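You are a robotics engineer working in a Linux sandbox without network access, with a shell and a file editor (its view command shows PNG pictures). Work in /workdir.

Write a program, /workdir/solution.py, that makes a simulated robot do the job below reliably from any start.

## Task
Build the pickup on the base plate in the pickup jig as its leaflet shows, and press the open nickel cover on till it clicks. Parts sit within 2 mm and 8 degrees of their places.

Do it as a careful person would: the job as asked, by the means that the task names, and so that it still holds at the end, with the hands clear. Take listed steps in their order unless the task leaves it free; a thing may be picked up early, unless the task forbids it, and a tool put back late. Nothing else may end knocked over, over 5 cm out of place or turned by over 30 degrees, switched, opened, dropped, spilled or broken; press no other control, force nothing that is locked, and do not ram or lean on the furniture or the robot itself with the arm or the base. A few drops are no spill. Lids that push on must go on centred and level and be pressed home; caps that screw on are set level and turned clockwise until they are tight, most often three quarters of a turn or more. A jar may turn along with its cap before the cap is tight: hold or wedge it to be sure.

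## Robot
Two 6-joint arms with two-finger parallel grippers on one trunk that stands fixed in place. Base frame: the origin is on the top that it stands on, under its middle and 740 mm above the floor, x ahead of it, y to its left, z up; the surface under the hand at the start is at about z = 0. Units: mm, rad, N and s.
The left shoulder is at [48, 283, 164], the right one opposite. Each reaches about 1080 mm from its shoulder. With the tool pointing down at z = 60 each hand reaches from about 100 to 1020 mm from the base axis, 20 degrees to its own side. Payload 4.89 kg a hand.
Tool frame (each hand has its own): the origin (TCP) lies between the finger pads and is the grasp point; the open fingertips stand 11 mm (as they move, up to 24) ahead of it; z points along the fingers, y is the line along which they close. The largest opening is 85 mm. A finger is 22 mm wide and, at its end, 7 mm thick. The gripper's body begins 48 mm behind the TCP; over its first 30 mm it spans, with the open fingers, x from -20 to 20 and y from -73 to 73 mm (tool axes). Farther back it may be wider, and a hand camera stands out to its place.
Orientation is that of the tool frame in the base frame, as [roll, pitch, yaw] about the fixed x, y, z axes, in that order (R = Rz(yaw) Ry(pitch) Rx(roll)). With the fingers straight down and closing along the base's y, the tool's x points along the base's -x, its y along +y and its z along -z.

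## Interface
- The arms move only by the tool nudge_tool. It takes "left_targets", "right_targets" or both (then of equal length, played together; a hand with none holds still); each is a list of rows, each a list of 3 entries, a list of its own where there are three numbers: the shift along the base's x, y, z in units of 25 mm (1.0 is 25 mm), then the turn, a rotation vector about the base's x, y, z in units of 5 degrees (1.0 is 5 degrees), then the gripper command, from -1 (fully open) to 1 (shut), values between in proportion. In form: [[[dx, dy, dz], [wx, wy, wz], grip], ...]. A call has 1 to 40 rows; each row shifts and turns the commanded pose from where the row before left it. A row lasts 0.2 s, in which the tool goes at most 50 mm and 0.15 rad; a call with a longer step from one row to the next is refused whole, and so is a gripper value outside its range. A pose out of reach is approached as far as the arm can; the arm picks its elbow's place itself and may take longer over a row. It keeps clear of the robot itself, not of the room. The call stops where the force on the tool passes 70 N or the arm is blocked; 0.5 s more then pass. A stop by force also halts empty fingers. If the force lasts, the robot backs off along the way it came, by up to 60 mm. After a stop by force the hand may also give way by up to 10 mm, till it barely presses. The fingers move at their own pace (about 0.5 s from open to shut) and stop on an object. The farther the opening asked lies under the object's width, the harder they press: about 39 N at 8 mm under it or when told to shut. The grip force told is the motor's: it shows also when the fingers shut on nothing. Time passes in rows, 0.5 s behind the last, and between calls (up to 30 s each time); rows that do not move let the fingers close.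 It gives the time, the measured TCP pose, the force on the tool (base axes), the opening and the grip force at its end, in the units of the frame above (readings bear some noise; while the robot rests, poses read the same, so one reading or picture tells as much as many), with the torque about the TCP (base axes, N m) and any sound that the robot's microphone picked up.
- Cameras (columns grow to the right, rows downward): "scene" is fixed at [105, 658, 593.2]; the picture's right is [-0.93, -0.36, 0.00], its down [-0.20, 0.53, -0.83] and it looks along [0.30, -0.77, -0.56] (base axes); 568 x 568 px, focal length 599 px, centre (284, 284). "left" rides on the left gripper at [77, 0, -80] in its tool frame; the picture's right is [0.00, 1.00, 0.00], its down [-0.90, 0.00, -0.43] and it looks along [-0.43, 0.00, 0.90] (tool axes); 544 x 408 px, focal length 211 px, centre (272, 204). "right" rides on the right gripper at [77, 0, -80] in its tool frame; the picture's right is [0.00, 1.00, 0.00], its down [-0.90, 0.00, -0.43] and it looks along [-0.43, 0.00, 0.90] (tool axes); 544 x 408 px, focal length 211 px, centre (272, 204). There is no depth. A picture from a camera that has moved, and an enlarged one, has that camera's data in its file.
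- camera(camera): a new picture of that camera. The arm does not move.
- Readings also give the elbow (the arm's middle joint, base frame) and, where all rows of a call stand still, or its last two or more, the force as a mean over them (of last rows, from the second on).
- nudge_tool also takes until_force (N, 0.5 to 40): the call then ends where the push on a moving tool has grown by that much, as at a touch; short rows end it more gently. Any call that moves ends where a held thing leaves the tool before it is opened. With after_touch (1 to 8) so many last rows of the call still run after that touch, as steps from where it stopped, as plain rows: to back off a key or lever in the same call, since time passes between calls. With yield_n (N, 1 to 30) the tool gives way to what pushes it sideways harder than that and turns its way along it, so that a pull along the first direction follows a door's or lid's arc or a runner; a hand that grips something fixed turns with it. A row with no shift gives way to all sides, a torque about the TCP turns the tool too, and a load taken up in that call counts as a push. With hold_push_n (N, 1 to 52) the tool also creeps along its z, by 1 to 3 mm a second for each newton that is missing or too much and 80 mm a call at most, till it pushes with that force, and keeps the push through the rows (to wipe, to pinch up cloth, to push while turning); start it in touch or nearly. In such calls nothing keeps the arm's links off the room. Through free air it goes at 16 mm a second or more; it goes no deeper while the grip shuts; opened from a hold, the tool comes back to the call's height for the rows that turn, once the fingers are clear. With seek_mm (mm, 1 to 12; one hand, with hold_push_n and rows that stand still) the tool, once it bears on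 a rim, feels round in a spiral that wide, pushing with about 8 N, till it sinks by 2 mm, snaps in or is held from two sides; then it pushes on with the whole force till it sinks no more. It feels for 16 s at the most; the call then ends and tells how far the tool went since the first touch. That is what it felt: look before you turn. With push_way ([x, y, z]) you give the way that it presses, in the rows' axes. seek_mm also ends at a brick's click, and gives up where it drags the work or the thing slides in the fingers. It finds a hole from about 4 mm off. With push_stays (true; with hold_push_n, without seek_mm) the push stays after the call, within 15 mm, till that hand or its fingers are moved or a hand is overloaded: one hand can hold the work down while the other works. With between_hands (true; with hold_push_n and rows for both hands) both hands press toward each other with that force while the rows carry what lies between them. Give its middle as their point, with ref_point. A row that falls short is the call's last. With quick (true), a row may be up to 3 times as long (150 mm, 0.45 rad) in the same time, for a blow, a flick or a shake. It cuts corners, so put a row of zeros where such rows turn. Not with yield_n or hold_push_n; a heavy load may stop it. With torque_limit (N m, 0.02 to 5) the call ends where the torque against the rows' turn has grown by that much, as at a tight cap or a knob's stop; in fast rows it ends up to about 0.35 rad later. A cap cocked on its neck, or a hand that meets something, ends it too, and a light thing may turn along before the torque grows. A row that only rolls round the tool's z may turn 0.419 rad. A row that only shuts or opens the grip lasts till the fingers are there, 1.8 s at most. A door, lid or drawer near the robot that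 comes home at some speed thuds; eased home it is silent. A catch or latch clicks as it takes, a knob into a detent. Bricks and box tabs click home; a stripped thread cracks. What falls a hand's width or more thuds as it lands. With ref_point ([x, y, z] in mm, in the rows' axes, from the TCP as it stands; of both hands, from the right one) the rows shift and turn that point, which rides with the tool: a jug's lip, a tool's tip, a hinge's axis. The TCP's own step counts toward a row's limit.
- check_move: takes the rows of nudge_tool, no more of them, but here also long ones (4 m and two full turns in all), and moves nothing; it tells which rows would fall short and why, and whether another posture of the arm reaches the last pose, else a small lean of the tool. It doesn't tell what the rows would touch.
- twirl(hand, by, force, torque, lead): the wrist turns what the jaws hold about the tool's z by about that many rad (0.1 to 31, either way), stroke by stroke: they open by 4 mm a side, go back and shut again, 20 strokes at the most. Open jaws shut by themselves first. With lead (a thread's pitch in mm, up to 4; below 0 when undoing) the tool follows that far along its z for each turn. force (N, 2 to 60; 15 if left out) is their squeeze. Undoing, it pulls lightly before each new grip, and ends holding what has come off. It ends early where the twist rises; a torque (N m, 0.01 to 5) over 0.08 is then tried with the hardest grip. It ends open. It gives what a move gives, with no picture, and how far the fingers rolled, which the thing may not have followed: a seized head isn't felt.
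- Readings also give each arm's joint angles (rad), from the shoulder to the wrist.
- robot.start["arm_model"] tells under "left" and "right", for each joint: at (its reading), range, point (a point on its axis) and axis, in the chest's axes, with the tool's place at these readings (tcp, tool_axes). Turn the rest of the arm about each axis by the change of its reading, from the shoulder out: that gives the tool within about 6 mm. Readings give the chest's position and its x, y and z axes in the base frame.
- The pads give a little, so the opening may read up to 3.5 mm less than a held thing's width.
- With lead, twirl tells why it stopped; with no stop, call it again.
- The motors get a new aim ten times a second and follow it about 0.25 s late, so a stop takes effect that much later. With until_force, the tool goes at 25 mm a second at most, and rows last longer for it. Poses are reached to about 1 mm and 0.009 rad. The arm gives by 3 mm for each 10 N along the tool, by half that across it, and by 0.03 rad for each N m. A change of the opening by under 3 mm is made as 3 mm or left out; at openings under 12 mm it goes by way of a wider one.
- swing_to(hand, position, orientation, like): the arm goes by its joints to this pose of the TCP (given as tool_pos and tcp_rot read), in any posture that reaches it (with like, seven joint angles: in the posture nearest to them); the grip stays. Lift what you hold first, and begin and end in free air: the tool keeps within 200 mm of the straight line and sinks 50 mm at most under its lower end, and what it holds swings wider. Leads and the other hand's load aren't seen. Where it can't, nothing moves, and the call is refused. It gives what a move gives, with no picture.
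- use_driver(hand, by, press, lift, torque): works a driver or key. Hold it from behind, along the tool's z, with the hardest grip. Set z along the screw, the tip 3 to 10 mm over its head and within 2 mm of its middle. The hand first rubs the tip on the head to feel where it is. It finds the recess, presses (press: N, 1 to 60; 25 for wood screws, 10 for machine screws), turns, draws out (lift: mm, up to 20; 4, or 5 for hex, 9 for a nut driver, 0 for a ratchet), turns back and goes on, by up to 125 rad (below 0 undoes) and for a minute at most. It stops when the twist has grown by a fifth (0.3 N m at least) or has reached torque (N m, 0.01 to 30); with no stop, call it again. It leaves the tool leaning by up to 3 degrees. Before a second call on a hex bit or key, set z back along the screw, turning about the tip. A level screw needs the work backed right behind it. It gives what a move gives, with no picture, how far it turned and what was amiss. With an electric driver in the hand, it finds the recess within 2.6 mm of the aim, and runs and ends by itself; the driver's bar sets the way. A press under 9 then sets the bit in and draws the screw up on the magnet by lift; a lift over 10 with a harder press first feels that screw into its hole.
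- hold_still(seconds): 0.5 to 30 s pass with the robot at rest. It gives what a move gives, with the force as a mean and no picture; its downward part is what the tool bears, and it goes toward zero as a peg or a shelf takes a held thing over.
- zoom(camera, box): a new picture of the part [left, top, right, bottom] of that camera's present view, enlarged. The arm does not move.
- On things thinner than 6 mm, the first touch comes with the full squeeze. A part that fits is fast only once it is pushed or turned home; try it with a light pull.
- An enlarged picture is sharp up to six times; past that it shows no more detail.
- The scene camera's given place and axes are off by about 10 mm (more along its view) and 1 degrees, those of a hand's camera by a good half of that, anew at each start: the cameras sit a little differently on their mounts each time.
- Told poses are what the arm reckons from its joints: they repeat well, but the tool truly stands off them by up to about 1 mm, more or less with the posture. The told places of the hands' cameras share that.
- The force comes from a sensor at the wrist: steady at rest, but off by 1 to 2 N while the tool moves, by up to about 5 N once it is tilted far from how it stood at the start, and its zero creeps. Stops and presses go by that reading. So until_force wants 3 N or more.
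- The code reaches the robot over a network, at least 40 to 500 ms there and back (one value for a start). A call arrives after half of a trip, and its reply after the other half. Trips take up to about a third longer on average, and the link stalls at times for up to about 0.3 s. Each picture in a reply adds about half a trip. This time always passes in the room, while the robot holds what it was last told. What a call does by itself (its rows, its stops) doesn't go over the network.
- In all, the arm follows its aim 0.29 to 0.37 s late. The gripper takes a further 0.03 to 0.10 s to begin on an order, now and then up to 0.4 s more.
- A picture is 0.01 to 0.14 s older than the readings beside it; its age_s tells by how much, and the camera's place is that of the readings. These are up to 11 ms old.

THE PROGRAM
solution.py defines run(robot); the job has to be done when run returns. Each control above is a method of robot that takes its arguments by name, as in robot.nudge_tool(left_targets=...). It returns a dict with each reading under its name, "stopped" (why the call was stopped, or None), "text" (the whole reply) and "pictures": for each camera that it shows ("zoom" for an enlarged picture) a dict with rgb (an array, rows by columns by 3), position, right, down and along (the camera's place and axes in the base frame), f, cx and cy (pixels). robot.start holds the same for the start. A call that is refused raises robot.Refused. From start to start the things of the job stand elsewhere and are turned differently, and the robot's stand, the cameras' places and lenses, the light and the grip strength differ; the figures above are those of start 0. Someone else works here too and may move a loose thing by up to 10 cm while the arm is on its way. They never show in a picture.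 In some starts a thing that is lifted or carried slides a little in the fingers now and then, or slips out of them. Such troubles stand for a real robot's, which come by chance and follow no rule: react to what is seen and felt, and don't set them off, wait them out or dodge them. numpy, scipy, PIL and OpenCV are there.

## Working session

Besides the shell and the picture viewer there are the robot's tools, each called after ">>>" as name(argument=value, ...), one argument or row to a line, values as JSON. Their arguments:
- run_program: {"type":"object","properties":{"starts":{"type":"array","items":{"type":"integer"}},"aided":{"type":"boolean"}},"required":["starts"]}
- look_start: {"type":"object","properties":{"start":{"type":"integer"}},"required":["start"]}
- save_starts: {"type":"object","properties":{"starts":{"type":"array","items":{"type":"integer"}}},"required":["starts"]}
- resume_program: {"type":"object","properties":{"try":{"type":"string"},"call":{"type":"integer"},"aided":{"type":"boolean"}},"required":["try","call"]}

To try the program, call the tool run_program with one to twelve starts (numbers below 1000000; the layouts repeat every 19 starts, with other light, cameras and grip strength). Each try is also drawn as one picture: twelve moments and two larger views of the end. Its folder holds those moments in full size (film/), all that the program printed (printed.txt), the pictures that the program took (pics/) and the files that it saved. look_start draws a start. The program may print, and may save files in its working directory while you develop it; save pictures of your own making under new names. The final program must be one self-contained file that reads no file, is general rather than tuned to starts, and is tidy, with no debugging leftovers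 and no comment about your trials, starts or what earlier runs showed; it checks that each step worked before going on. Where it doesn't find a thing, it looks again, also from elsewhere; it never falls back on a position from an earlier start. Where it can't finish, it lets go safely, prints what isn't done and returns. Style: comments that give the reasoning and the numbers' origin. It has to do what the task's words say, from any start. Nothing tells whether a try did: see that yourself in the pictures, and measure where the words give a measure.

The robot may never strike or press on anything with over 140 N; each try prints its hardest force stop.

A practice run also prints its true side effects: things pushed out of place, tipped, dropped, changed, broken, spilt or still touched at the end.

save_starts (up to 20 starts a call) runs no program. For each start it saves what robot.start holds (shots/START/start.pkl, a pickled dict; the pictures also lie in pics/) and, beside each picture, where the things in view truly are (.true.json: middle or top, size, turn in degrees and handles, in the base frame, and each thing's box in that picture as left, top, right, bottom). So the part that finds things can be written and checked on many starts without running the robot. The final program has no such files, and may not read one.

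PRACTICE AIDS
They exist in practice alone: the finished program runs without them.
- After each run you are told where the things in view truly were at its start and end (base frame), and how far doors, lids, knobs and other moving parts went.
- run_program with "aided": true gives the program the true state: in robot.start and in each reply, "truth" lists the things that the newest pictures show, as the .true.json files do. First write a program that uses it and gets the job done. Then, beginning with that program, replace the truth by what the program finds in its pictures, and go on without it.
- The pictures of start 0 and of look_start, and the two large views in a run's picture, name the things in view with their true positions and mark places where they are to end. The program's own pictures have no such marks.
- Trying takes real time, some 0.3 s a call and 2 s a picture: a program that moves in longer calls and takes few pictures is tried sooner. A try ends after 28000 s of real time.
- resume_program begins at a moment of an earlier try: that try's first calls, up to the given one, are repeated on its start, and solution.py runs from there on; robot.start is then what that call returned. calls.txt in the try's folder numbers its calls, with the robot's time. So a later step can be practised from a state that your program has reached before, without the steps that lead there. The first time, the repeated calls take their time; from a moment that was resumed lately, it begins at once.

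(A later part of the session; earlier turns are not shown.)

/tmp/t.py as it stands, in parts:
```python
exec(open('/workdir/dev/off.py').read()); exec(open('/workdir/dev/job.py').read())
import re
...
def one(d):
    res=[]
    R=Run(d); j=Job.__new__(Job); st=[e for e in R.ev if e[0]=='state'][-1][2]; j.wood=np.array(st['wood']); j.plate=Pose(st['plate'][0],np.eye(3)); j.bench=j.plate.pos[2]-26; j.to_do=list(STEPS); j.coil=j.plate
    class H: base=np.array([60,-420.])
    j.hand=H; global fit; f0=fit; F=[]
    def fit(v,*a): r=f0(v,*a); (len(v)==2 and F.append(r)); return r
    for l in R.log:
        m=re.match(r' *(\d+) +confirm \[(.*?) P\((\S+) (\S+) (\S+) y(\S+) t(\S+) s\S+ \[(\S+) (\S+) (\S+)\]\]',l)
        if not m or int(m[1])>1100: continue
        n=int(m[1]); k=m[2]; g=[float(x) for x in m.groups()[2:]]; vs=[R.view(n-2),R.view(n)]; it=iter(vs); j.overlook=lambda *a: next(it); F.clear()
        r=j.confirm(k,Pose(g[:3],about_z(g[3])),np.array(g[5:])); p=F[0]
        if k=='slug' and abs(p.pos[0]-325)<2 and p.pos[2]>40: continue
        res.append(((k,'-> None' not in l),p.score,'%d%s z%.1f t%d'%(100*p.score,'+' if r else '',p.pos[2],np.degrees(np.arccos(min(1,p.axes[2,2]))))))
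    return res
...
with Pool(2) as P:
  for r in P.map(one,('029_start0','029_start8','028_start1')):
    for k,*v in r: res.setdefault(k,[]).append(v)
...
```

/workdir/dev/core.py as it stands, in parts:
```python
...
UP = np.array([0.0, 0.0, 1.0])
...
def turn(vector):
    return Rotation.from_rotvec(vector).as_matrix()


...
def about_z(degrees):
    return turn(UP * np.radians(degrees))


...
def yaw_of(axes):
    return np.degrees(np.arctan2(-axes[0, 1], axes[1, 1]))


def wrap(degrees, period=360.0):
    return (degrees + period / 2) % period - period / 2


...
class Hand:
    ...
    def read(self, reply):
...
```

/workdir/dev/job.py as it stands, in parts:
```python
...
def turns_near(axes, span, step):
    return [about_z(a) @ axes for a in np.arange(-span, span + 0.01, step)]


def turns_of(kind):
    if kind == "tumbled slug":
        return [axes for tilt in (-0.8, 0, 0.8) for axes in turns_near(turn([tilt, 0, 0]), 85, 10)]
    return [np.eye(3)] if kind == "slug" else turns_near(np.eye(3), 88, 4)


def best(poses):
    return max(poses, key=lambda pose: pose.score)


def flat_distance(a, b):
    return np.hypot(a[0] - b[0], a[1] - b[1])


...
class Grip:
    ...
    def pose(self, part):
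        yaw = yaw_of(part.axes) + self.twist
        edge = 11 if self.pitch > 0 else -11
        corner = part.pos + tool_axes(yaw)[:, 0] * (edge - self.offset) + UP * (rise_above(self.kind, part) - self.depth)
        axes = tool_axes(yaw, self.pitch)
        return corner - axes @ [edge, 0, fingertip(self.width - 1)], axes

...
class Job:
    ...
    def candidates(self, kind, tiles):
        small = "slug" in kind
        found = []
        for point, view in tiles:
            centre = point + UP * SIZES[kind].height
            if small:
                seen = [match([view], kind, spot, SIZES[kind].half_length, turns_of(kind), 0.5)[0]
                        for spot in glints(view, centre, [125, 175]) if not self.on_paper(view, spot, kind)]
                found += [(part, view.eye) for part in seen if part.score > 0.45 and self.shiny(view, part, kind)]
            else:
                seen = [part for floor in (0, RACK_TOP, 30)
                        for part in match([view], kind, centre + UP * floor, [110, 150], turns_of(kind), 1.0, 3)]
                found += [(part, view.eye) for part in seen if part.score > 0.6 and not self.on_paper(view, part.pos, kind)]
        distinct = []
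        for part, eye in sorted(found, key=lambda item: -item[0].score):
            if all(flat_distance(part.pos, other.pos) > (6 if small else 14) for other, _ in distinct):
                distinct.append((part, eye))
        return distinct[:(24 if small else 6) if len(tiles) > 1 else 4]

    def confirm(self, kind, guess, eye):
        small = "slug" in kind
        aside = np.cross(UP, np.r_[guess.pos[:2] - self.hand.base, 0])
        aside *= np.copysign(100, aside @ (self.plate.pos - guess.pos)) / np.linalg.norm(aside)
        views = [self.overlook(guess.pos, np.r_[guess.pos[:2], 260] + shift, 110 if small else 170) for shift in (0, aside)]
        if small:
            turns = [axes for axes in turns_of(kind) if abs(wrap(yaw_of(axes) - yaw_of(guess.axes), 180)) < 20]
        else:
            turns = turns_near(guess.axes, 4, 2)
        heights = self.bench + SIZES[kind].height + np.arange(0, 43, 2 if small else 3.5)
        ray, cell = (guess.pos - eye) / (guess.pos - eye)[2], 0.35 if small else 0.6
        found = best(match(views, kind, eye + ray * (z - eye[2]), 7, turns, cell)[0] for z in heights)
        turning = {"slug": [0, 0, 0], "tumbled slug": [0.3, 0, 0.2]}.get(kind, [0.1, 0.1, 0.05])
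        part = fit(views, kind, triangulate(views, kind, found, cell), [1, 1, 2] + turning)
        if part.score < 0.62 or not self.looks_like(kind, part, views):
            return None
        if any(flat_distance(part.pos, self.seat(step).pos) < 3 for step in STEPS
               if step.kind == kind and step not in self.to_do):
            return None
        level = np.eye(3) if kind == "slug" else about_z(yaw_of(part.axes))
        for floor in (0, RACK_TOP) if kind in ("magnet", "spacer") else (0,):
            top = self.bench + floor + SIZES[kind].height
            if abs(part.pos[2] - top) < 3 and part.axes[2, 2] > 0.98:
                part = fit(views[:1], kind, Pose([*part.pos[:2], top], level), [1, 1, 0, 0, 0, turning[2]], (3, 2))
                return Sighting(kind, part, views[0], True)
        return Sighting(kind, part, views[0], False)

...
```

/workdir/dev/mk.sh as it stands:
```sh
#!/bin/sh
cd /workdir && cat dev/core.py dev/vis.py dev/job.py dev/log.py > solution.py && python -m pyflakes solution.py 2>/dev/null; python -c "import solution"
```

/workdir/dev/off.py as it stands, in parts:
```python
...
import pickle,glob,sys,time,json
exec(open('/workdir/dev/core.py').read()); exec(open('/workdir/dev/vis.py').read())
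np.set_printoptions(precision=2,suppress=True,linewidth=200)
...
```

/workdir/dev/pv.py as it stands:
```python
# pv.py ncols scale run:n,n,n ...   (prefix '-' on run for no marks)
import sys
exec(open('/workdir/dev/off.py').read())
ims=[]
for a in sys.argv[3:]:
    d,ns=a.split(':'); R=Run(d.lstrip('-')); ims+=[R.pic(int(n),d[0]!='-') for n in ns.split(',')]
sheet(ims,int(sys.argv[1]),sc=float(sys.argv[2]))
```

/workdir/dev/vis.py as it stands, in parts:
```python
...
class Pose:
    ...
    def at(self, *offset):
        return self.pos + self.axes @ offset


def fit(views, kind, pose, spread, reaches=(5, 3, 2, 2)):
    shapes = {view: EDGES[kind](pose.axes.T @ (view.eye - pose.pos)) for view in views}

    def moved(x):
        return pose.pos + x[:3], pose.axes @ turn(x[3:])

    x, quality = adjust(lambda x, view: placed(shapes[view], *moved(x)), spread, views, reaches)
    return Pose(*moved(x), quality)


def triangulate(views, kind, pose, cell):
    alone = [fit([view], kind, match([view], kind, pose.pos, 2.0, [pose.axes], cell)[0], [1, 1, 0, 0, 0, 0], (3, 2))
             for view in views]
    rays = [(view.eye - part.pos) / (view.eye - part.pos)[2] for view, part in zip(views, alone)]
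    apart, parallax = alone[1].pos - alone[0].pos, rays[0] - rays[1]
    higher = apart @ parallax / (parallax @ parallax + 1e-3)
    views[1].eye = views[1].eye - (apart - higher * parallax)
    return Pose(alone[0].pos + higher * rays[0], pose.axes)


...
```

View /workdir/pics/a.png

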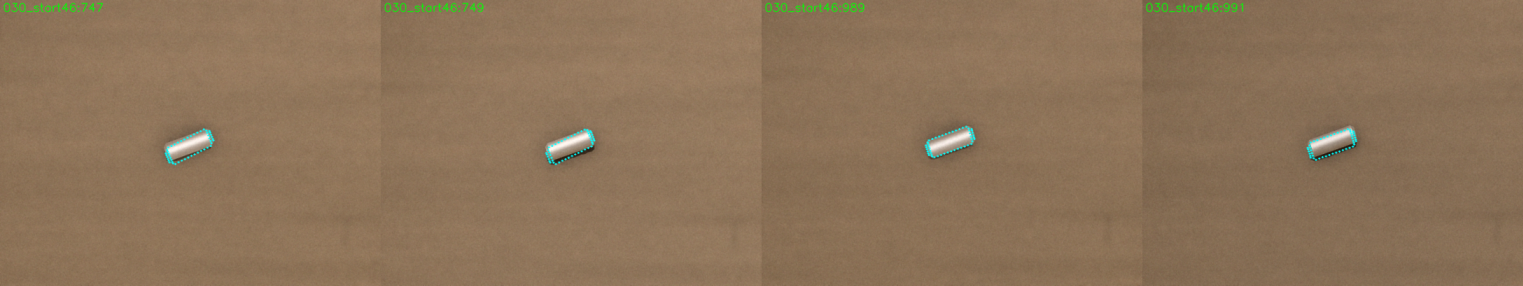

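```bash
cd /workdir && python3 - <<'E'
p='/workdir/dev/vis.py'; s=open(p).read()
a=s.index("def triangulate("); b=s.index("    rays = [")
s=s[:a]+'''def triangulate(views, kind, pose):
    alone = [best(fit([view], kind, Pose(pose.at(u, v, 0), pose.axes), [1, 1, 0, 0, 0, 0.03], (3, 2, 2))
                  for u in (0, -1, 1) for v in (0, -1, 1)) for view in views]
'''+s[b:]
s=s.replace("    return Pose(alone[0].pos + higher * rays[0], pose.axes)","    return Pose(alone[0].pos + higher * rays[0], alone[0].axes)")
s=s.replace('''def fit(views''','''def best(poses):
    return max(poses, key=lambda pose: pose.score)


def fit(views''')
open(p,'w').write(s)
p='/workdir/dev/job.py'; s=open(p).read()
def rep(a,b):
    global s
    assert a in s,a
    s=s.replace(a,b)
rep('''def best(poses):
    return max(poses, key=lambda pose: pose.score)


''','')
rep("triangulate(views, kind, found, cell)","triangulate(views, kind, found)")
rep('''        if small:
            turns = [axes for axes in turns_of(kind) if abs(wrap(yaw_of(axes) - yaw_of(guess.axes), 180)) < 20]
        else:
            turns = turns_near(guess.axes, 4, 2)
''','''        turns = turns_of(kind, yaw_of(guess.axes), 16 if small else 4, 2)
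''')
a=s.index("def turns_of("); b=s.index("def flat_distance")
s=s[:a]+'''def turns_of(kind, yaw=0.0, span=88, step=4):
    if kind == "tumbled slug":
        return [axes for tilt in (-0.8, 0, 0.8) for axes in turns_near(about_z(yaw) @ turn([tilt, 0, 0]), span, 2 * step)]
    return [np.eye(3)] if kind == "slug" else turns_near(about_z(yaw), span, step)


'''+s[b:]
open(p,'w').write(s)
E
python3 - <<'E'
s=open('/tmp/t.py').read()
s=s.replace("('029_start0','029_start8','028_start1')","sys.argv[1:]").replace("if not m or int(m[1])>1100: continue","if not m or int(m[1])>1100 or 'None m0.'in l and float(l.split('None m')[1][:4])<.45: continue")
open('/workdir/dev/reconf.py','w').write(s)
E
OMP_NUM_THREADS=1 python3 dev/reconf.py 029_start0 029_start8 028_start1 030_start46 030_start58 | cut -c1-330
```

```text
('black coil', False) 5 90 z12.4 t0 | 82 z10.7 t0 | 77 z12.6 t0 | 73 z12.0 t1 | 68 z10.5 t1
('black coil', True) 7 99+ z11.7 t0 | 98+ z12.3 t0 | 98+ z11.0 t0 | 97+ z12.9 t1 | 92+ z11.0 t0 | 88+ z12.1 t1 | 81+ z10.6 t0
('cover', False) 4 58 z17.7 t0 | 43 z14.3 t2 | 41 z14.5 t3 | 40 z14.7 t2
('cover', True) 4 100+ z18.6 t0 | 99+ z17.8 t0 | 99+ z17.4 t0 | 95+ z17.0 t0
('cream coil', True) 6 100+ z11.7 t0 | 100+ z11.6 t0 | 100+ z11.2 t0 | 100+ z11.2 t0 | 99+ z11.8 t1 | 98+ z11.5 t1
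('magnet', True) 5 100+ z18.0 t5 | 91+ z18.6 t1 | 85+ z18.1 t0 | 81+ z29.2 t3 | 64+ z20.4 t4
('overturned coil', False) 1 100 z11.3 t0
('overturned cover', False) 2 48 z16.5 t2 | 44 z16.1 t2
('overturned cover', True) 1 99+ z17.9 t0
('slug', False) 74 49 z44.0 t0 | 48 z43.9 t0 | 48 z23.3 t0 | 47 z10.0 t0 | 47 z13.6 t0 | 46 z41.3 t0 | 46 z45.0 t0 | 46 z12.1 t0 | 46 z41.3 t0
('slug', True) 25 100+ z14.2 t0 | 98+ z15.3 t0 | 98+ z15.2 t0 | 98+ z15.1 t0 | 98+ z14.8 t0 | 97+ z14.9 t0 | 97+ z14.4 t0 | 96+ z14.9 t0 | 96+ z14.4 t0 | 94+ z15.0 t0 | 94+ z14.6 t0 | 94+ z14.0 t0 | 93+ z14.7 t0 | 92+ z14.6 t0 | 92+ z15.9 t0 | 91+ z14.0 t0 | 91+ z15.7 t0 | 91+ z14.1 t0 | 89+ z16.1 t0 | 88+ z14.5 t0 | 88+ z14.3 t
('spacer', True) 8 100+ z18.9 t0 | 100+ z18.7 t1 | 100+ z17.8 t1 | 100+ z17.5 t1 | 99+ z19.1 t1 | 92+ z19.4 t2 | 92+ z18.3 t0 | 83+ z18.9 t0
('tipped coil', False) 14 62 z21.8 t2 | 52 z36.8 t2 | 52 z24.8 t1 | 45 z36.9 t2 | 44 z19.8 t4 | 43 z32.9 t1 | 40 z53.2 t3 | 38 z21.8 t3 | 34 z17.2 t1
('tipped coil', True) 4 90+ z17.9 t0 | 83+ z17.6 t0 | 80+ z18.3 t1 | 78+ z17.9 t0
('tipped cover', True) 2 94+ z41.6 t1 | 85+ z40.9 t0
('tumbled slug', False) 55 94+ z2.4 t0 | 61 z3.9 t0 | 57 z6.0 t0 | 56 z15.1 t1 | 55 z3.7 t3 | 55 z16.4 t4 | 53 z15.5 t0 | 52 z15.0 t0 | 52 z8.4 t4
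('tumbled slug', True) 19 100+ z2.9 t1 | 99+ z4.0 t0 | 99+ z3.0 t0 | 98+ z7.5 t44 | 98+ z3.6 t0 | 98+ z3.1 t0 | 97+ z3.7 t0 | 95+ z3.0 t1 | 95+ z2.8 t1 | 95+ z2.5 t1 | 95+ z3.5 t0 | 94+ z3.5 t0 | 94+ z6.6 t44 | 79+ z2.5 t0 | 76+ z2.7 t0 | 70+ z1.9 t1 | 67+ z3.9 t0 | 65 z17.8 t1 | 56 z14.4 t0
```

```bash
cd /workdir && grep "confirm \[magnet" runs/030_start*/log.txt | cut -c1-220; python3 dev/pv.py 4 0.7 -030_start46:61,63 -030_start58:61,63
```

```text
runs/030_start46/log.txt:  63  confirm [magnet P(306.08 52.52 19.37 y-0.0 t0.0 s0.97) [314.35 44.00 360.64]] -> [magnet P(305.94 52.58 19.37 y0.2 t0.0 s0.87) V61 True] m0.99 P(305.81 52.49 18.57 y0.6 t1.3 s0.93)
runs/030_start58/log.txt:  63  confirm [magnet P(328.62 647.47 18.38 y-8.0 t0.0 s0.86) [321.86 647.92 365.48]] -> [magnet P(329.14 647.79 18.38 y-6.4 t0.0 s1.00) V61 True] m0.95 P(329.10 647.75 18.03 y-6.4 t5.1 s1.00)
```

View /workdir/pics/a.png

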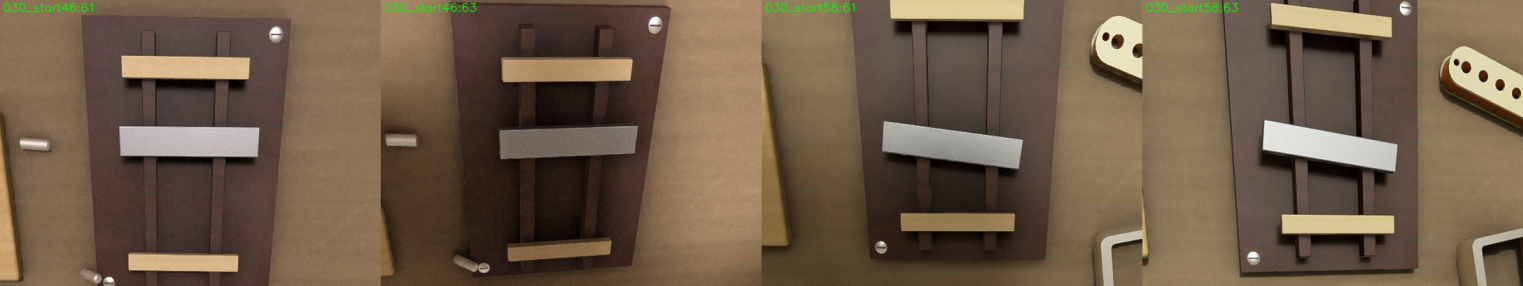

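```bash
cd /workdir && python3 - <<'E'
p='/workdir/dev/job.py'; s=open(p).read()
a="aside = np.cross(UP, np.r_[guess.pos[:2] - self.hand.base, 0])"
assert a in s
s=s.replace(a,"aside = about_z(60 + 30 * (self.surveys % 3)) @ np.r_[guess.pos[:2] - self.hand.base, 0]")
open(p,'w').write(s)
E
dev/mk.sh
```

```text
(no output)
```

>>> run_program(
  starts=[40,41,43,44,45,48,49,50,51,52,53,54],
  aided=true,
)

```text
start 40: the program ran to its end; ended at 804 s after 508 calls; force stops 0; side effects: none; picture: runs/031_start40/film.png
truly, at the start (base frame, mm): bar magnet middle [327.0, 156.0, 16.0], turned -91.0 degrees; maple spacer middle [282.0, 151.0, 16.0], turned -91.0 degrees; maple spacer middle [362.0, 150.0, 16.0], turned -90.0 degrees; cream slug coil middle [200.0, -128.0, 6.0], turned 24.0 degrees; black screw coil middle [178.0, -225.0, 6.0], turned -91.0 degrees; pole slug middle [455.0, 105.0, 7.0], turned 155.0 degrees; open nickel cover middle [460.0, -135.0, 9.0], turned 89.0 degrees; brass tuner washer middle [400.0, 340.0, 15.0], turned -90.0 degrees; cracked bridge middle [355.0, -350.0, 8.0], turned -90.0 degrees; brass tuner washer middle [400.0, 380.0, 15.0], turned -90.0 degrees; pickup leaflet middle [614.0, 61.0, 133.0], turned -86.0 degrees; brass tuner washer middle [400.0, 420.0, 15.0], turned -90.0 degrees; ukulele tuner middle [319.0, 318.0, 21.0], turned -90.0 degrees; pickup base plate middle [341.0, -13.0, 24.0], turned -90.0 degrees; brass tuner washer middle [400.0, 460.0, 15.0], turned -90.0 degrees; ukulele tuner middle [319.0, 368.0, 21.0], turned -90.0 degrees
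truly, at the end (base frame, mm): bar magnet middle [335.0, 0.0, 28.0], turned 89.0 degrees; maple spacer middle [348.0, -1.0, 28.0], turned -90.0 degrees; maple spacer middle [324.0, -1.0, 28.0], turned -90.0 degrees; cream slug coil middle [326.0, -1.0, 35.0], turned 90.0 degrees; black screw coil middle [345.0, -1.0, 35.0], turned -90.0 degrees; pole slug middle [326.0, 4.0, 38.0], turned 25.0 degrees; pole slug middle [326.0, -26.0, 38.0], turned 24.0 degrees; pole slug middle [326.0, -6.0, 38.0], turned -50.0 degrees; pole slug middle [326.0, 24.0, 38.0], turned 158.0 degrees; pole slug middle [326.0, -15.0, 38.0], turned 109.0 degrees; pole slug middle [326.0, 14.0, 38.0], turned 49.0 degrees; open nickel cover middle [335.0, 0.0, 35.0], turned 90.0 degrees; pickup base plate middle [341.0, -13.0, 24.0], turned -90.0 degrees; pickup leaflet middle [614.0, 61.0, 133.0], turned -86.0 degrees; ukulele tuner middle [319.0, 318.0, 21.0], turned -90.0 degrees; brass tuner washer middle [400.0, 340.0, 15.0], turned -90.0 degrees
 calls 508 t 803.5 retries 0

start 41: the program ran to its end; ended at 759 s after 511 calls; force stops 0; side effects: none; picture: runs/031_start41/film.png
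truly, at the start (base frame, mm): bar magnet middle [279.0, 205.0, 16.0], turned -90.0 degrees; maple spacer middle [228.0, 200.0, 16.0], turned -90.0 degrees; maple spacer middle [312.0, 200.0, 16.0], turned -90.0 degrees; cream slug coil middle [426.0, 158.0, 6.0], turned 102.0 degrees; black screw coil middle [146.0, 123.0, 6.0], turned -80.0 degrees; pole slug middle [371.0, 150.0, 7.0], turned -53.0 degrees; pole slug middle [371.0, -91.0, 7.0], turned -105.0 degrees; pole slug middle [336.0, -192.0, 7.0], turned 148.0 degrees; pole slug middle [332.0, -218.0, 7.0], turned -146.0 degrees; pole slug middle [258.0, -195.0, 7.0], turned -166.0 degrees; open nickel cover middle [152.0, -81.0, 9.0], turned 63.0 degrees; pickup leaflet middle [578.0, 84.0, 133.0], turned -91.0 degrees; cracked bridge middle [305.0, -300.0, 8.0], turned -90.0 degrees; resonator leaflet middle [579.0, -550.0, 133.0], turned -90.0 degrees; brass tuner washer middle [350.0, 390.0, 15.0], turned -90.0 degrees; brass tuner washer middle [350.0, 430.0, 15.0], turned -90.0 degrees
truly, at the end (base frame, mm): bar magnet middle [286.0, 50.0, 28.0], turned -89.0 degrees; maple spacer middle [297.0, 50.0, 28.0], turned -91.0 degrees; maple spacer middle [272.0, 49.0, 28.0], turned -90.0 degrees; cream slug coil middle [276.0, 49.0, 35.0], turned 90.0 degrees; black screw coil middle [294.0, 50.0, 35.0], turned -90.0 degrees; pole slug middle [276.0, 44.0, 38.0], turned -51.0 degrees; pole slug middle [277.0, 24.0, 38.0], turned -105.0 degrees; pole slug middle [276.0, 64.0, 38.0], turned 146.0 degrees; pole slug middle [276.0, 34.0, 38.0], turned 124.0 degrees; pole slug middle [276.0, 54.0, 38.0], turned -133.0 degrees; pole slug middle [276.0, 74.0, 38.0], turned -150.0 degrees; open nickel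 cover middle [285.0, 50.0, 35.0], turned 90.0 degrees; pickup base plate middle [291.0, 37.0, 24.0], turned -90.0 degrees; pickup leaflet middle [578.0, 84.0, 133.0], turned -91.0 degrees; ukulele tuner middle [269.0, 368.0, 21.0], turned -90.0 degrees; brass tuner washer middle [350.0, 390.0, 15.0], turned -90.0 degrees
 calls 511 t 758.5 retries 0

start 43: the program ran to its end; ended at 730 s after 522 calls; force stops 0; side effects: none; picture: runs/031_start43/film.png
truly, at the start (base frame, mm): bar magnet middle [315.0, 45.0, 16.0], turned -91.0 degrees; maple spacer middle [278.0, 50.0, 16.0], turned -90.0 degrees; maple spacer middle [354.0, 52.0, 16.0], turned -89.0 degrees; cream slug coil middle [191.0, -1.0, 6.0], turned -165.0 degrees; black screw coil middle [175.0, -70.0, 6.0], turned -73.0 degrees; pole slug middle [423.0, -10.0, 7.0], turned -131.0 degrees; pole slug middle [494.0, -139.0, 7.0], turned 163.0 degrees; open nickel cover middle [434.0, -197.0, 9.0], turned 46.0 degrees; pickup leaflet middle [623.0, 19.0, 133.0], turned -91.0 degrees; brass tuner washer middle [400.0, 240.0, 15.0], turned -90.0 degrees; brass tuner washer middle [400.0, 280.0, 15.0], turned -90.0 degrees; brass tuner washer middle [400.0, 320.0, 15.0], turned -90.0 degrees; white bone nut middle [465.0, 375.0, 5.0], turned -90.0 degrees; brass tuner washer middle [400.0, 360.0, 15.0], turned -90.0 degrees; tuner leaflet middle [629.0, 510.0, 133.0], turned -90.0 degrees; ukulele tuner middle [319.0, 218.0, 21.0], turned -90.0 degrees
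truly, at the end (base frame, mm): bar magnet middle [335.0, -102.0, 28.0], turned 90.0 degrees; maple spacer middle [323.0, -102.0, 28.0], turned 90.0 degrees; maple spacer middle [348.0, -102.0, 28.0], turned 90.0 degrees; cream slug coil middle [327.0, -102.0, 35.0], turned -90.0 degrees; black screw coil middle [345.0, -101.0, 35.0], turned -90.0 degrees; pole slug middle [326.0, -77.0, 38.0], turned -141.0 degrees; pole slug middle [327.0, -96.0, 38.0], turned -132.0 degrees; pole slug middle [327.0, -117.0, 38.0], turned -68.0 degrees; pole slug middle [327.0, -86.0, 38.0], turned -168.0 degrees; pole slug middle [327.0, -127.0, 38.0], turned 67.0 degrees; pole slug middle [327.0, -106.0, 38.0], turned 163.0 degrees; open nickel cover middle [335.0, -101.0, 35.0], turned 91.0 degrees; pickup base plate middle [341.0, -114.0, 24.0], turned -90.0 degrees; pickup leaflet middle [623.0, 19.0, 133.0], turned -91.0 degrees; ukulele tuner middle [319.0, 218.0, 21.0], turned -90.0 degrees; tuner nut middle [250.0, 218.0, 3.0], turned -90.0 degrees
 calls 522 t 730.2 retries 0

start 44: the program ran to its end; ended at 1211 s after 809 calls; force stops 0; side effects: hb base was pushed out of place; picture: runs/031_start44/film.png
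truly, at the start (base frame, mm): bar magnet middle [325.0, 153.0, 16.0], turned -90.0 degrees; maple spacer middle [284.0, 150.0, 16.0], turned -91.0 degrees; maple spacer middle [362.0, 150.0, 16.0], turned -90.0 degrees; cream slug coil middle [227.0, 54.0, 6.0], turned -55.0 degrees; black screw coil middle [450.0, -4.0, 6.0], turned 78.0 degrees; pole slug middle [475.0, 75.0, 7.0], turned 6.0 degrees; open nickel cover middle [416.0, -229.0, 9.0], turned 80.0 degrees; pickup leaflet middle [629.0, 0.0, 133.0], turned -90.0 degrees; tuner leaflet middle [629.0, 610.0, 133.0], turned -90.0 degrees; white bone nut middle [465.0, 475.0, 5.0], turned -90.0 degrees; brass tuner washer middle [400.0, 340.0, 15.0], turned -90.0 degrees; brass tuner washer middle [400.0, 380.0, 15.0], turned -90.0 degrees; cracked bridge middle [355.0, -350.0, 8.0], turned -90.0 degrees; brass tuner washer middle [400.0, 420.0, 15.0], turned -90.0 degrees; resonator leaflet middle [629.0, -600.0, 133.0], turned -90.0 degrees; brass tuner washer middle [400.0, 460.0, 15.0], turned -90.0 degrees
truly, at the end (base frame, mm): bar magnet middle [439.0, -7.0, 16.0], turned 54.0 degrees; maple spacer middle [449.0, -14.0, 16.0], turned -125.0 degrees; maple spacer middle [429.0, 2.0, 16.0], turned -125.0 degrees; cream slug coil middle [431.0, -2.0, 23.0], turned -125.0 degrees; black screw coil middle [447.0, -12.0, 23.0], turned 55.0 degrees; open nickel cover middle [439.0, -7.0, 23.0], turned 55.0 degrees; pickup base plate middle [436.0, -21.0, 12.0], turned -125.0 degrees; pickup leaflet middle [629.0, 0.0, 133.0], turned -90.0 degrees; ukulele tuner middle [319.0, 318.0, 21.0], turned -90.0 degrees; brass tuner washer middle [400.0, 340.0, 15.0], turned -90.0 degrees; cracked bridge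 middle [355.0, -350.0, 8.0], turned -90.0 degrees; tuner nut middle [250.0, 318.0, 3.0], turned -90.0 degrees; ukulele tuner middle [319.0, 368.0, 21.0], turned -90.0 degrees; brass tuner washer middle [400.0, 380.0, 15.0], turned -90.0 degrees; tuner nut middle [250.0, 368.0, 3.0], turned -90.0 degrees
Stopped: the cover could not be put in its place. Not fitted: cover.
 calls 809 t 1211.2 retries 0

start 45: the program ran to its end; ended at 798 s after 506 calls; force stops 0; side effects: none; picture: runs/031_start45/film.png
truly, at the start (base frame, mm): bar magnet middle [273.0, 99.0, 16.0], turned -81.0 degrees; maple spacer middle [228.0, 100.0, 16.0], turned -90.0 degrees; maple spacer middle [312.0, 100.0, 16.0], turned -90.0 degrees; cream slug coil middle [127.0, -129.0, 6.0], turned 11.0 degrees; black screw coil middle [399.0, -35.0, 6.0], turned -109.0 degrees; pole slug middle [384.0, -102.0, 7.0], turned -155.0 degrees; pole slug middle [378.0, -126.0, 7.0], turned 173.0 degrees; pole slug middle [415.0, -195.0, 7.0], turned -147.0 degrees; open nickel cover middle [160.0, 27.0, 9.0], turned 12.0 degrees; pickup leaflet middle [579.0, -50.0, 133.0], turned -90.0 degrees; cracked bridge middle [305.0, -400.0, 8.0], turned -90.0 degrees; brass thumb screw middle [270.0, -497.0, 62.0], turned -90.0 degrees; brass tuner washer middle [350.0, 290.0, 15.0], turned -90.0 degrees; pickup base plate middle [291.0, -63.0, 24.0], turned -90.0 degrees; brass tuner washer middle [350.0, 330.0, 15.0], turned -90.0 degrees; cover plate middle [270.0, -570.0, 66.0], turned -90.0 degrees
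truly, at the end (base frame, mm): bar magnet middle [285.0, -50.0, 28.0], turned -89.0 degrees; maple spacer middle [298.0, -50.0, 28.0], turned -89.0 degrees; maple spacer middle [273.0, -50.0, 28.0], turned -89.0 degrees; cream slug coil middle [276.0, -50.0, 35.0], turned 90.0 degrees; black screw coil middle [294.0, -50.0, 35.0], turned -90.0 degrees; pole slug middle [275.0, -65.0, 38.0], turned -155.0 degrees; pole slug middle [275.0, -25.0, 38.0], turned -170.0 degrees; pole slug middle [276.0, -75.0, 38.0], turned 87.0 degrees; pole slug middle [275.0, -35.0, 38.0], turned 7.0 degrees; pole slug middle [276.0, -55.0, 38.0], turned -3.0 degrees; pole slug middle [275.0, -45.0, 38.0], turned -145.0 degrees; open nickel cover middle [285.0, -50.0, 35.0], turned 90.0 degrees; pickup base plate middle [291.0, -63.0, 24.0], turned -90.0 degrees; pickup leaflet middle [579.0, -50.0, 133.0], turned -90.0 degrees; ukulele tuner middle [269.0, 268.0, 21.0], turned -90.0 degrees; brass tuner washer middle [350.0, 290.0, 15.0], turned -90.0 degrees
 calls 506 t 797.8 retries 0

start 48: the program ran to its end; ended at 1460 s after 874 calls; force stops 0; side effects: hb base was pushed out of place; picture: runs/031_start48/film.png
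truly, at the start (base frame, mm): bar magnet middle [307.0, 144.0, 16.0], turned -84.0 degrees; maple spacer middle [278.0, 150.0, 16.0], turned -90.0 degrees; maple spacer middle [362.0, 150.0, 16.0], turned -90.0 degrees; cream slug coil middle [251.0, 2.0, 6.0], turned 109.0 degrees; black screw coil middle [460.0, 198.0, 6.0], turned 129.0 degrees; pole slug middle [430.0, -20.0, 7.0], turned -137.0 degrees; pole slug middle [489.0, -116.0, 7.0], turned 123.0 degrees; pole slug middle [431.0, 96.0, 7.0], turned 16.0 degrees; pickup leaflet middle [613.0, -21.0, 133.0], turned -90.0 degrees; cracked bridge middle [355.0, -350.0, 8.0], turned -90.0 degrees; pickup base plate middle [341.0, -13.0, 24.0], turned -90.0 degrees; brass tuner washer middle [400.0, 340.0, 15.0], turned -90.0 degrees; brass tuner washer middle [400.0, 380.0, 15.0], turned -90.0 degrees; tuner leaflet middle [629.0, 610.0, 133.0], turned -90.0 degrees; white bone nut middle [465.0, 475.0, 5.0], turned -90.0 degrees; brass tuner washer middle [400.0, 420.0, 15.0], turned -90.0 degrees
truly, at the end (base frame, mm): bar magnet middle [217.0, 37.0, 16.0], turned -138.0 degrees; maple spacer middle [228.0, 28.0, 16.0], turned -139.0 degrees; maple spacer middle [210.0, 47.0, 16.0], turned -138.0 degrees; cream slug coil middle [213.0, 44.0, 23.0], turned 42.0 degrees; black screw coil middle [225.0, 30.0, 23.0], turned 42.0 degrees; open nickel cover middle [219.0, 36.0, 23.0], turned -138.0 degrees; pickup base plate middle [213.0, 24.0, 12.0], turned -138.0 degrees; pickup leaflet middle [613.0, -21.0, 133.0], turned -90.0 degrees; ukulele tuner middle [319.0, 318.0, 21.0], turned -90.0 degrees; brass tuner washer middle [400.0, 340.0, 15.0], turned -90.0 degrees; tuner nut middle [250.0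, 318.0, 3.0], turned -90.0 degrees; cracked bridge middle [355.0, -350.0, 8.0], turned -90.0 degrees; ukulele tuner middle [319.0, 368.0, 21.0], turned -90.0 degrees; brass tuner washer middle [400.0, 380.0, 15.0], turned -90.0 degrees; tuner nut middle [250.0, 368.0, 3.0], turned -90.0 degrees
Stopped: the cover could not be put in its place. Not fitted: cover.
 calls 874 t 1459.8 retries 0

start 49: the program ran to its end; ended at 1170 s after 887 calls; force stops 0; side effects: hb base was pushed out of place; picture: runs/031_start49/film.png
truly, at the start (base frame, mm): bar magnet middle [313.0, 156.0, 16.0], turned -87.0 degrees; maple spacer middle [278.0, 150.0, 16.0], turned -90.0 degrees; maple spacer middle [362.0, 150.0, 16.0], turned -90.0 degrees; cream slug coil middle [503.0, 1.0, 6.0], turned 92.0 degrees; black screw coil middle [214.0, -184.0, 6.0], turned -157.0 degrees; pole slug middle [454.0, -200.0, 7.0], turned 57.0 degrees; pole slug middle [397.0, -135.0, 7.0], turned 82.0 degrees; pole slug middle [445.0, -75.0, 7.0], turned -87.0 degrees; pole slug middle [405.0, -69.0, 7.0], turned -49.0 degrees; open nickel cover middle [234.0, 20.0, 9.0], turned 80.0 degrees; pickup leaflet middle [629.0, 0.0, 133.0], turned -90.0 degrees; brass tuner washer middle [400.0, 340.0, 15.0], turned -90.0 degrees; brass tuner washer middle [400.0, 380.0, 15.0], turned -90.0 degrees; cracked bridge middle [355.0, -350.0, 8.0], turned -90.0 degrees; brass tuner washer middle [400.0, 420.0, 15.0], turned -90.0 degrees; pickup base plate middle [341.0, -13.0, 24.0], turned -90.0 degrees
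truly, at the end (base frame, mm): bar magnet middle [450.0, -8.0, 16.0], turned -125.0 degrees; maple spacer middle [439.0, 1.0, 16.0], turned -124.0 degrees; maple spacer middle [459.0, -16.0, 16.0], turned -125.0 degrees; cream slug coil middle [442.0, -2.0, 23.0], turned 55.0 degrees; black screw coil middle [457.0, -13.0, 23.0], turned -125.0 degrees; open nickel cover middle [449.0, -8.0, 23.0], turned 56.0 degrees; pickup base plate middle [447.0, -22.0, 12.0], turned -125.0 degrees; pickup leaflet middle [629.0, 0.0, 133.0], turned -90.0 degrees; ukulele tuner middle [319.0, 318.0, 21.0], turned -90.0 degrees; brass tuner washer middle [400.0, 340.0, 15.0], turned -90.0 degrees; cracked bridge middle [355.0, -350.0, 8.0], turned -90.0 degrees; tuner nut middle [250.0, 318.0, 3.0], turned -90.0 degrees; ukulele tuner middle [319.0, 368.0, 21.0], turned -90.0 degrees; brass tuner washer middle [400.0, 380.0, 15.0], turned -90.0 degrees; tuner nut middle [250.0, 368.0, 3.0], turned -90.0 degrees
Stopped: the cover could not be put in its place. Not fitted: cover.
 calls 887 t 1169.5 retries 0

start 50: the program ran to its end; ended at 1062 s after 750 calls; force stops 0; side effects: none; picture: runs/031_start50/film.png
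truly, at the start (base frame, mm): bar magnet middle [312.0, 141.0, 16.0], turned -90.0 degrees; maple spacer middle [278.0, 150.0, 16.0], turned -90.0 degrees; maple spacer middle [341.0, 150.0, 16.0], turned -88.0 degrees; cream slug coil middle [230.0, 173.0, 6.0], turned 78.0 degrees; black screw coil middle [184.0, 65.0, 6.0], turned 148.0 degrees; pole slug middle [449.0, -265.0, 7.0], turned -28.0 degrees; open nickel cover middle [447.0, 182.0, 9.0], turned 115.0 degrees; pickup leaflet middle [629.0, 0.0, 133.0], turned -90.0 degrees; brass tuner washer middle [400.0, 340.0, 15.0], turned -90.0 degrees; brass tuner washer middle [400.0, 380.0, 15.0], turned -90.0 degrees; brass tuner washer middle [400.0, 420.0, 15.0], turned -90.0 degrees; ukulele tuner middle [319.0, 318.0, 21.0], turned -90.0 degrees; pickup base plate middle [341.0, -13.0, 24.0], turned -90.0 degrees; cracked bridge middle [355.0, -350.0, 8.0], turned -90.0 degrees; ukulele tuner middle [319.0, 368.0, 21.0], turned -90.0 degrees; brass tuner washer middle [400.0, 460.0, 15.0], turned -90.0 degrees
truly, at the end (base frame, mm): bar magnet middle [335.0, 1.0, 28.0], turned -90.0 degrees; maple spacer middle [323.0, 0.0, 28.0], turned -90.0 degrees; maple spacer middle [348.0, 0.0, 28.0], turned -90.0 degrees; cream slug coil middle [326.0, 1.0, 35.0], turned 90.0 degrees; black screw coil middle [345.0, 1.0, 35.0], turned 90.0 degrees; pole slug middle [326.0, 16.0, 38.0], turned -7.0 degrees; pole slug middle [326.0, 26.0, 38.0], turned 4.0 degrees; pole slug middle [326.0, -5.0, 38.0], turned 64.0 degrees; pole slug middle [326.0, -24.0, 38.0], turned -16.0 degrees; pole slug middle [326.0, -14.0, 38.0], turned 99.0 degrees; pole slug middle [326.0, 6.0, 38.0], turned -138.0 degrees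; open nickel cover middle [335.0, 1.0, 35.0], turned 90.0 degrees; pickup base plate middle [341.0, -12.0, 24.0], turned -90.0 degrees; pickup leaflet middle [629.0, 0.0, 133.0], turned -90.0 degrees; ukulele tuner middle [319.0, 318.0, 21.0], turned -90.0 degrees; brass tuner washer middle [400.0, 340.0, 15.0], turned -90.0 degrees
 calls 750 t 1061.9 retries 2

start 51: the program ran to its end; ended at 3679 s after 2436 calls; force stops 0; side effects: hb base was pushed out of place; picture: runs/031_start51/film.png
truly, at the start (base frame, mm): bar magnet middle [310.0, 42.0, 16.0], turned -94.0 degrees; maple spacer middle [278.0, 50.0, 16.0], turned -90.0 degrees; maple spacer middle [362.0, 50.0, 16.0], turned -90.0 degrees; cream slug coil middle [440.0, -26.0, 6.0], turned -123.0 degrees; black screw coil middle [199.0, -197.0, 6.0], turned 85.0 degrees; pole slug middle [423.0, -199.0, 7.0], turned -180.0 degrees; pole slug middle [429.0, 97.0, 7.0], turned -114.0 degrees; pole slug middle [401.0, -106.0, 7.0], turned 96.0 degrees; pole slug middle [238.0, -179.0, 7.0], turned 41.0 degrees; pole slug middle [493.0, 53.0, 7.0], turned -53.0 degrees; pole slug middle [394.0, -30.0, 7.0], turned 11.0 degrees; open nickel cover middle [436.0, -266.0, 9.0], turned 98.0 degrees; pickup leaflet middle [629.0, -100.0, 133.0], turned -90.0 degrees; brass tuner washer middle [400.0, 240.0, 15.0], turned -90.0 degrees; brass tuner washer middle [400.0, 280.0, 15.0], turned -90.0 degrees; brass tuner washer middle [400.0, 320.0, 15.0], turned -90.0 degrees
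truly, at the end (base frame, mm): bar magnet middle [223.0, -100.0, 16.0], turned 32.0 degrees; maple spacer middle [230.0, -110.0, 16.0], turned -148.0 degrees; maple spacer middle [217.0, -89.0, 16.0], turned -149.0 degrees; cream slug coil middle [219.0, -92.0, 23.0], turned -148.0 degrees; black screw coil middle [229.0, -107.0, 23.0], turned 32.0 degrees; pole slug middle [215.0, -94.0, 26.0], turned 122.0 degrees; pole slug middle [223.0, -89.0, 26.0], turned -171.0 degrees; pole slug middle [240.0, -78.0, 26.0], turned 39.0 degrees; pole slug middle [232.0, -84.0, 26.0], turned -110.0 degrees; pole slug middle [206.0, -100.0, 26.0], turned -46.0 degrees; open nickel cover middle [225.0, -102.0, 30.0], turned 34.0 degrees; pickup leaflet middle [629.0, -100.0, 133.0], turned -90.0 degrees; pickup base plate middle [216.0, -111.0, 12.0], turned -148.0 degrees; ukulele tuner middle [319.0, 218.0, 21.0], turned -90.0 degrees; brass tuner washer middle [400.0, 280.0, 15.0], turned -90.0 degrees; ukulele tuner middle [319.0, 268.0, 21.0], turned -90.0 degrees
Stopped: no cover was found. Not fitted: cover.
 calls 2436 t 3678.8 retries 28

start 52: the program ran to its end; ended at 2093 s after 1423 calls; force stops 0; side effects: hb base was pushed out of place; picture: runs/031_start52/film.png
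truly, at the start (base frame, mm): bar magnet middle [313.0, 152.0, 16.0], turned -79.0 degrees; maple spacer middle [278.0, 150.0, 16.0], turned -90.0 degrees; maple spacer middle [362.0, 150.0, 16.0], turned -90.0 degrees; cream slug coil middle [251.0, -110.0, 6.0], turned 62.0 degrees; black screw coil middle [185.0, 97.0, 6.0], turned -173.0 degrees; open nickel cover middle [473.0, -242.0, 9.0], turned -76.0 degrees; pickup leaflet middle [613.0, 88.0, 133.0], turned -85.0 degrees; brass thumb screw middle [320.0, -447.0, 62.0], turned -90.0 degrees; cracked bridge middle [355.0, -350.0, 8.0], turned -90.0 degrees; cover plate middle [320.0, -520.0, 66.0], turned -90.0 degrees; resonator leaflet middle [629.0, -600.0, 133.0], turned -90.0 degrees; brass thumb screw middle [320.0, -593.0, 62.0], turned -90.0 degrees; resonator ukulele middle [320.0, -677.0, 39.0], turned -90.0 degrees; pickup base plate middle [341.0, -13.0, 24.0], turned -90.0 degrees; brass tuner washer middle [400.0, 340.0, 15.0], turned -90.0 degrees
truly, at the end (base frame, mm): bar magnet middle [447.0, 0.0, 16.0], turned -123.0 degrees; maple spacer middle [456.0, -6.0, 16.0], turned -124.0 degrees; maple spacer middle [438.0, 6.0, 16.0], turned -124.0 degrees; cream slug coil middle [440.0, 5.0, 23.0], turned 57.0 degrees; black screw coil middle [454.0, -5.0, 23.0], turned -124.0 degrees; open nickel cover middle [225.0, -1.0, 9.0], turned 39.0 degrees; pickup base plate middle [444.0, -14.0, 12.0], turned -123.0 degrees; pickup leaflet middle [613.0, 88.0, 133.0], turned -85.0 degrees; ukulele tuner middle [319.0, 318.0, 21.0], turned -90.0 degrees; brass tuner washer middle [400.0, 340.0, 15.0], turned -90.0 degrees; tuner nut middle [250.0, 318.0, 3.0], turned -90.0 degrees; cracked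 bridge middle [355.0, -350.0, 8.0], turned -90.0 degrees; ukulele tuner middle [319.0, 368.0, 21.0], turned -90.0 degrees; brass tuner washer middle [400.0, 380.0, 15.0], turned -90.0 degrees; tuner nut middle [250.0, 368.0, 3.0], turned -90.0 degrees
Stopped: the slug could not be put in its place. Not fitted: slug, slug, slug, slug, slug, slug, cover.
 calls 1423 t 2093.2 retries 23

start 53: the program ran to its end; ended at 749 s after 591 calls; force stops 0; side effects: none; picture: runs/031_start53/film.png
truly, at the start (base frame, mm): bar magnet middle [322.0, 155.0, 16.0], turned -90.0 degrees; maple spacer middle [278.0, 150.0, 16.0], turned -90.0 degrees; maple spacer middle [362.0, 150.0, 16.0], turned -90.0 degrees; cream slug coil middle [405.0, 27.0, 6.0], turned -83.0 degrees; black screw coil middle [328.0, -263.0, 6.0], turned 146.0 degrees; pole slug middle [390.0, -80.0, 7.0], turned 90.0 degrees; pole slug middle [259.0, -114.0, 7.0], turned -82.0 degrees; pole slug middle [269.0, -76.0, 7.0], turned -82.0 degrees; pole slug middle [391.0, -154.0, 7.0], turned 27.0 degrees; pole slug middle [275.0, 34.0, 7.0], turned 26.0 degrees; pole slug middle [233.0, 62.0, 7.0], turned 19.0 degrees; open nickel cover middle [449.0, -63.0, 9.0], turned 41.0 degrees; pickup leaflet middle [624.0, -86.0, 133.0], turned -91.0 degrees; brass tuner washer middle [400.0, 340.0, 15.0], turned -90.0 degrees; pickup base plate middle [341.0, -13.0, 24.0], turned -90.0 degrees; cracked bridge middle [355.0, -350.0, 8.0], turned -90.0 degrees
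truly, at the end (base frame, mm): bar magnet middle [335.0, -1.0, 28.0], turned 90.0 degrees; maple spacer middle [348.0, 0.0, 28.0], turned -91.0 degrees; maple spacer middle [323.0, 0.0, 28.0], turned -90.0 degrees; cream slug coil middle [326.0, 0.0, 35.0], turned -90.0 degrees; black screw coil middle [345.0, 1.0, 35.0], turned 89.0 degrees; pole slug middle [326.0, -15.0, 38.0], turned 90.0 degrees; pole slug middle [326.0, -25.0, 38.0], turned -80.0 degrees; pole slug middle [326.0, 25.0, 38.0], turned -98.0 degrees; pole slug middle [326.0, 15.0, 38.0], turned 27.0 degrees; pole slug middle [326.0, -6.0, 38.0], turned -168.0 degrees; pole slug middle [326.0, 5.0, 38.0], turned 12.0 degrees; open nickel cover middle [335.0, 0.0, 35.0], turned 90.0 degrees; pickup base plate middle [341.0, -13.0, 24.0], turned -90.0 degrees; pickup leaflet middle [624.0, -86.0, 133.0], turned -91.0 degrees; ukulele tuner middle [319.0, 318.0, 21.0], turned -90.0 degrees; brass tuner washer middle [400.0, 340.0, 15.0], turned -90.0 degrees
 calls 591 t 748.7 retries 0

start 54: the program ran to its end; ended at 729 s after 521 calls; force stops 0; side effects: none; picture: runs/031_start54/film.png
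truly, at the start (base frame, mm): bar magnet middle [322.0, 155.0, 16.0], turned -86.0 degrees; maple spacer middle [278.0, 150.0, 16.0], turned -90.0 degrees; maple spacer middle [362.0, 150.0, 16.0], turned -90.0 degrees; cream slug coil middle [233.0, 83.0, 6.0], turned 91.0 degrees; black screw coil middle [216.0, -101.0, 6.0], turned 44.0 degrees; open nickel cover middle [438.0, 58.0, 9.0], turned 171.0 degrees; pickup leaflet middle [629.0, 0.0, 133.0], turned -90.0 degrees; tuner leaflet middle [629.0, 610.0, 133.0], turned -90.0 degrees; white bone nut middle [465.0, 475.0, 5.0], turned -90.0 degrees; brass tuner washer middle [400.0, 420.0, 15.0], turned -90.0 degrees; brass tuner washer middle [400.0, 380.0, 15.0], turned -90.0 degrees; brass tuner washer middle [400.0, 460.0, 15.0], turned -90.0 degrees; brass tuner washer middle [400.0, 340.0, 15.0], turned -90.0 degrees; pickup base plate middle [341.0, -13.0, 24.0], turned -90.0 degrees; ukulele tuner middle [319.0, 318.0, 21.0], turned -90.0 degrees; cracked bridge middle [355.0, -350.0, 8.0], turned -90.0 degrees
truly, at the end (base frame, mm): bar magnet middle [335.0, -1.0, 28.0], turned -90.0 degrees; maple spacer middle [347.0, -1.0, 28.0], turned -90.0 degrees; maple spacer middle [323.0, 0.0, 28.0], turned -89.0 degrees; cream slug coil middle [326.0, -1.0, 35.0], turned 90.0 degrees; black screw coil middle [345.0, -1.0, 35.0], turned 90.0 degrees; pole slug middle [326.0, 14.0, 38.0], turned -15.0 degrees; pole slug middle [326.0, -16.0, 38.0], turned 178.0 degrees; pole slug middle [325.0, 4.0, 38.0], turned 41.0 degrees; pole slug middle [326.0, -26.0, 38.0], turned -98.0 degrees; pole slug middle [326.0, 24.0, 38.0], turned 75.0 degrees; pole slug middle [326.0, -6.0, 38.0], turned -136.0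 degrees; open nickel cover middle [335.0, -1.0, 35.0], turned 90.0 degrees; pickup base plate middle [341.0, -14.0, 24.0], turned -90.0 degrees; pickup leaflet middle [629.0, 0.0, 133.0], turned -90.0 degrees; ukulele tuner middle [319.0, 318.0, 21.0], turned -90.0 degrees; cracked bridge middle [355.0, -350.0, 8.0], turned -90.0 degrees
 calls 521 t 729.2 retries 0
```

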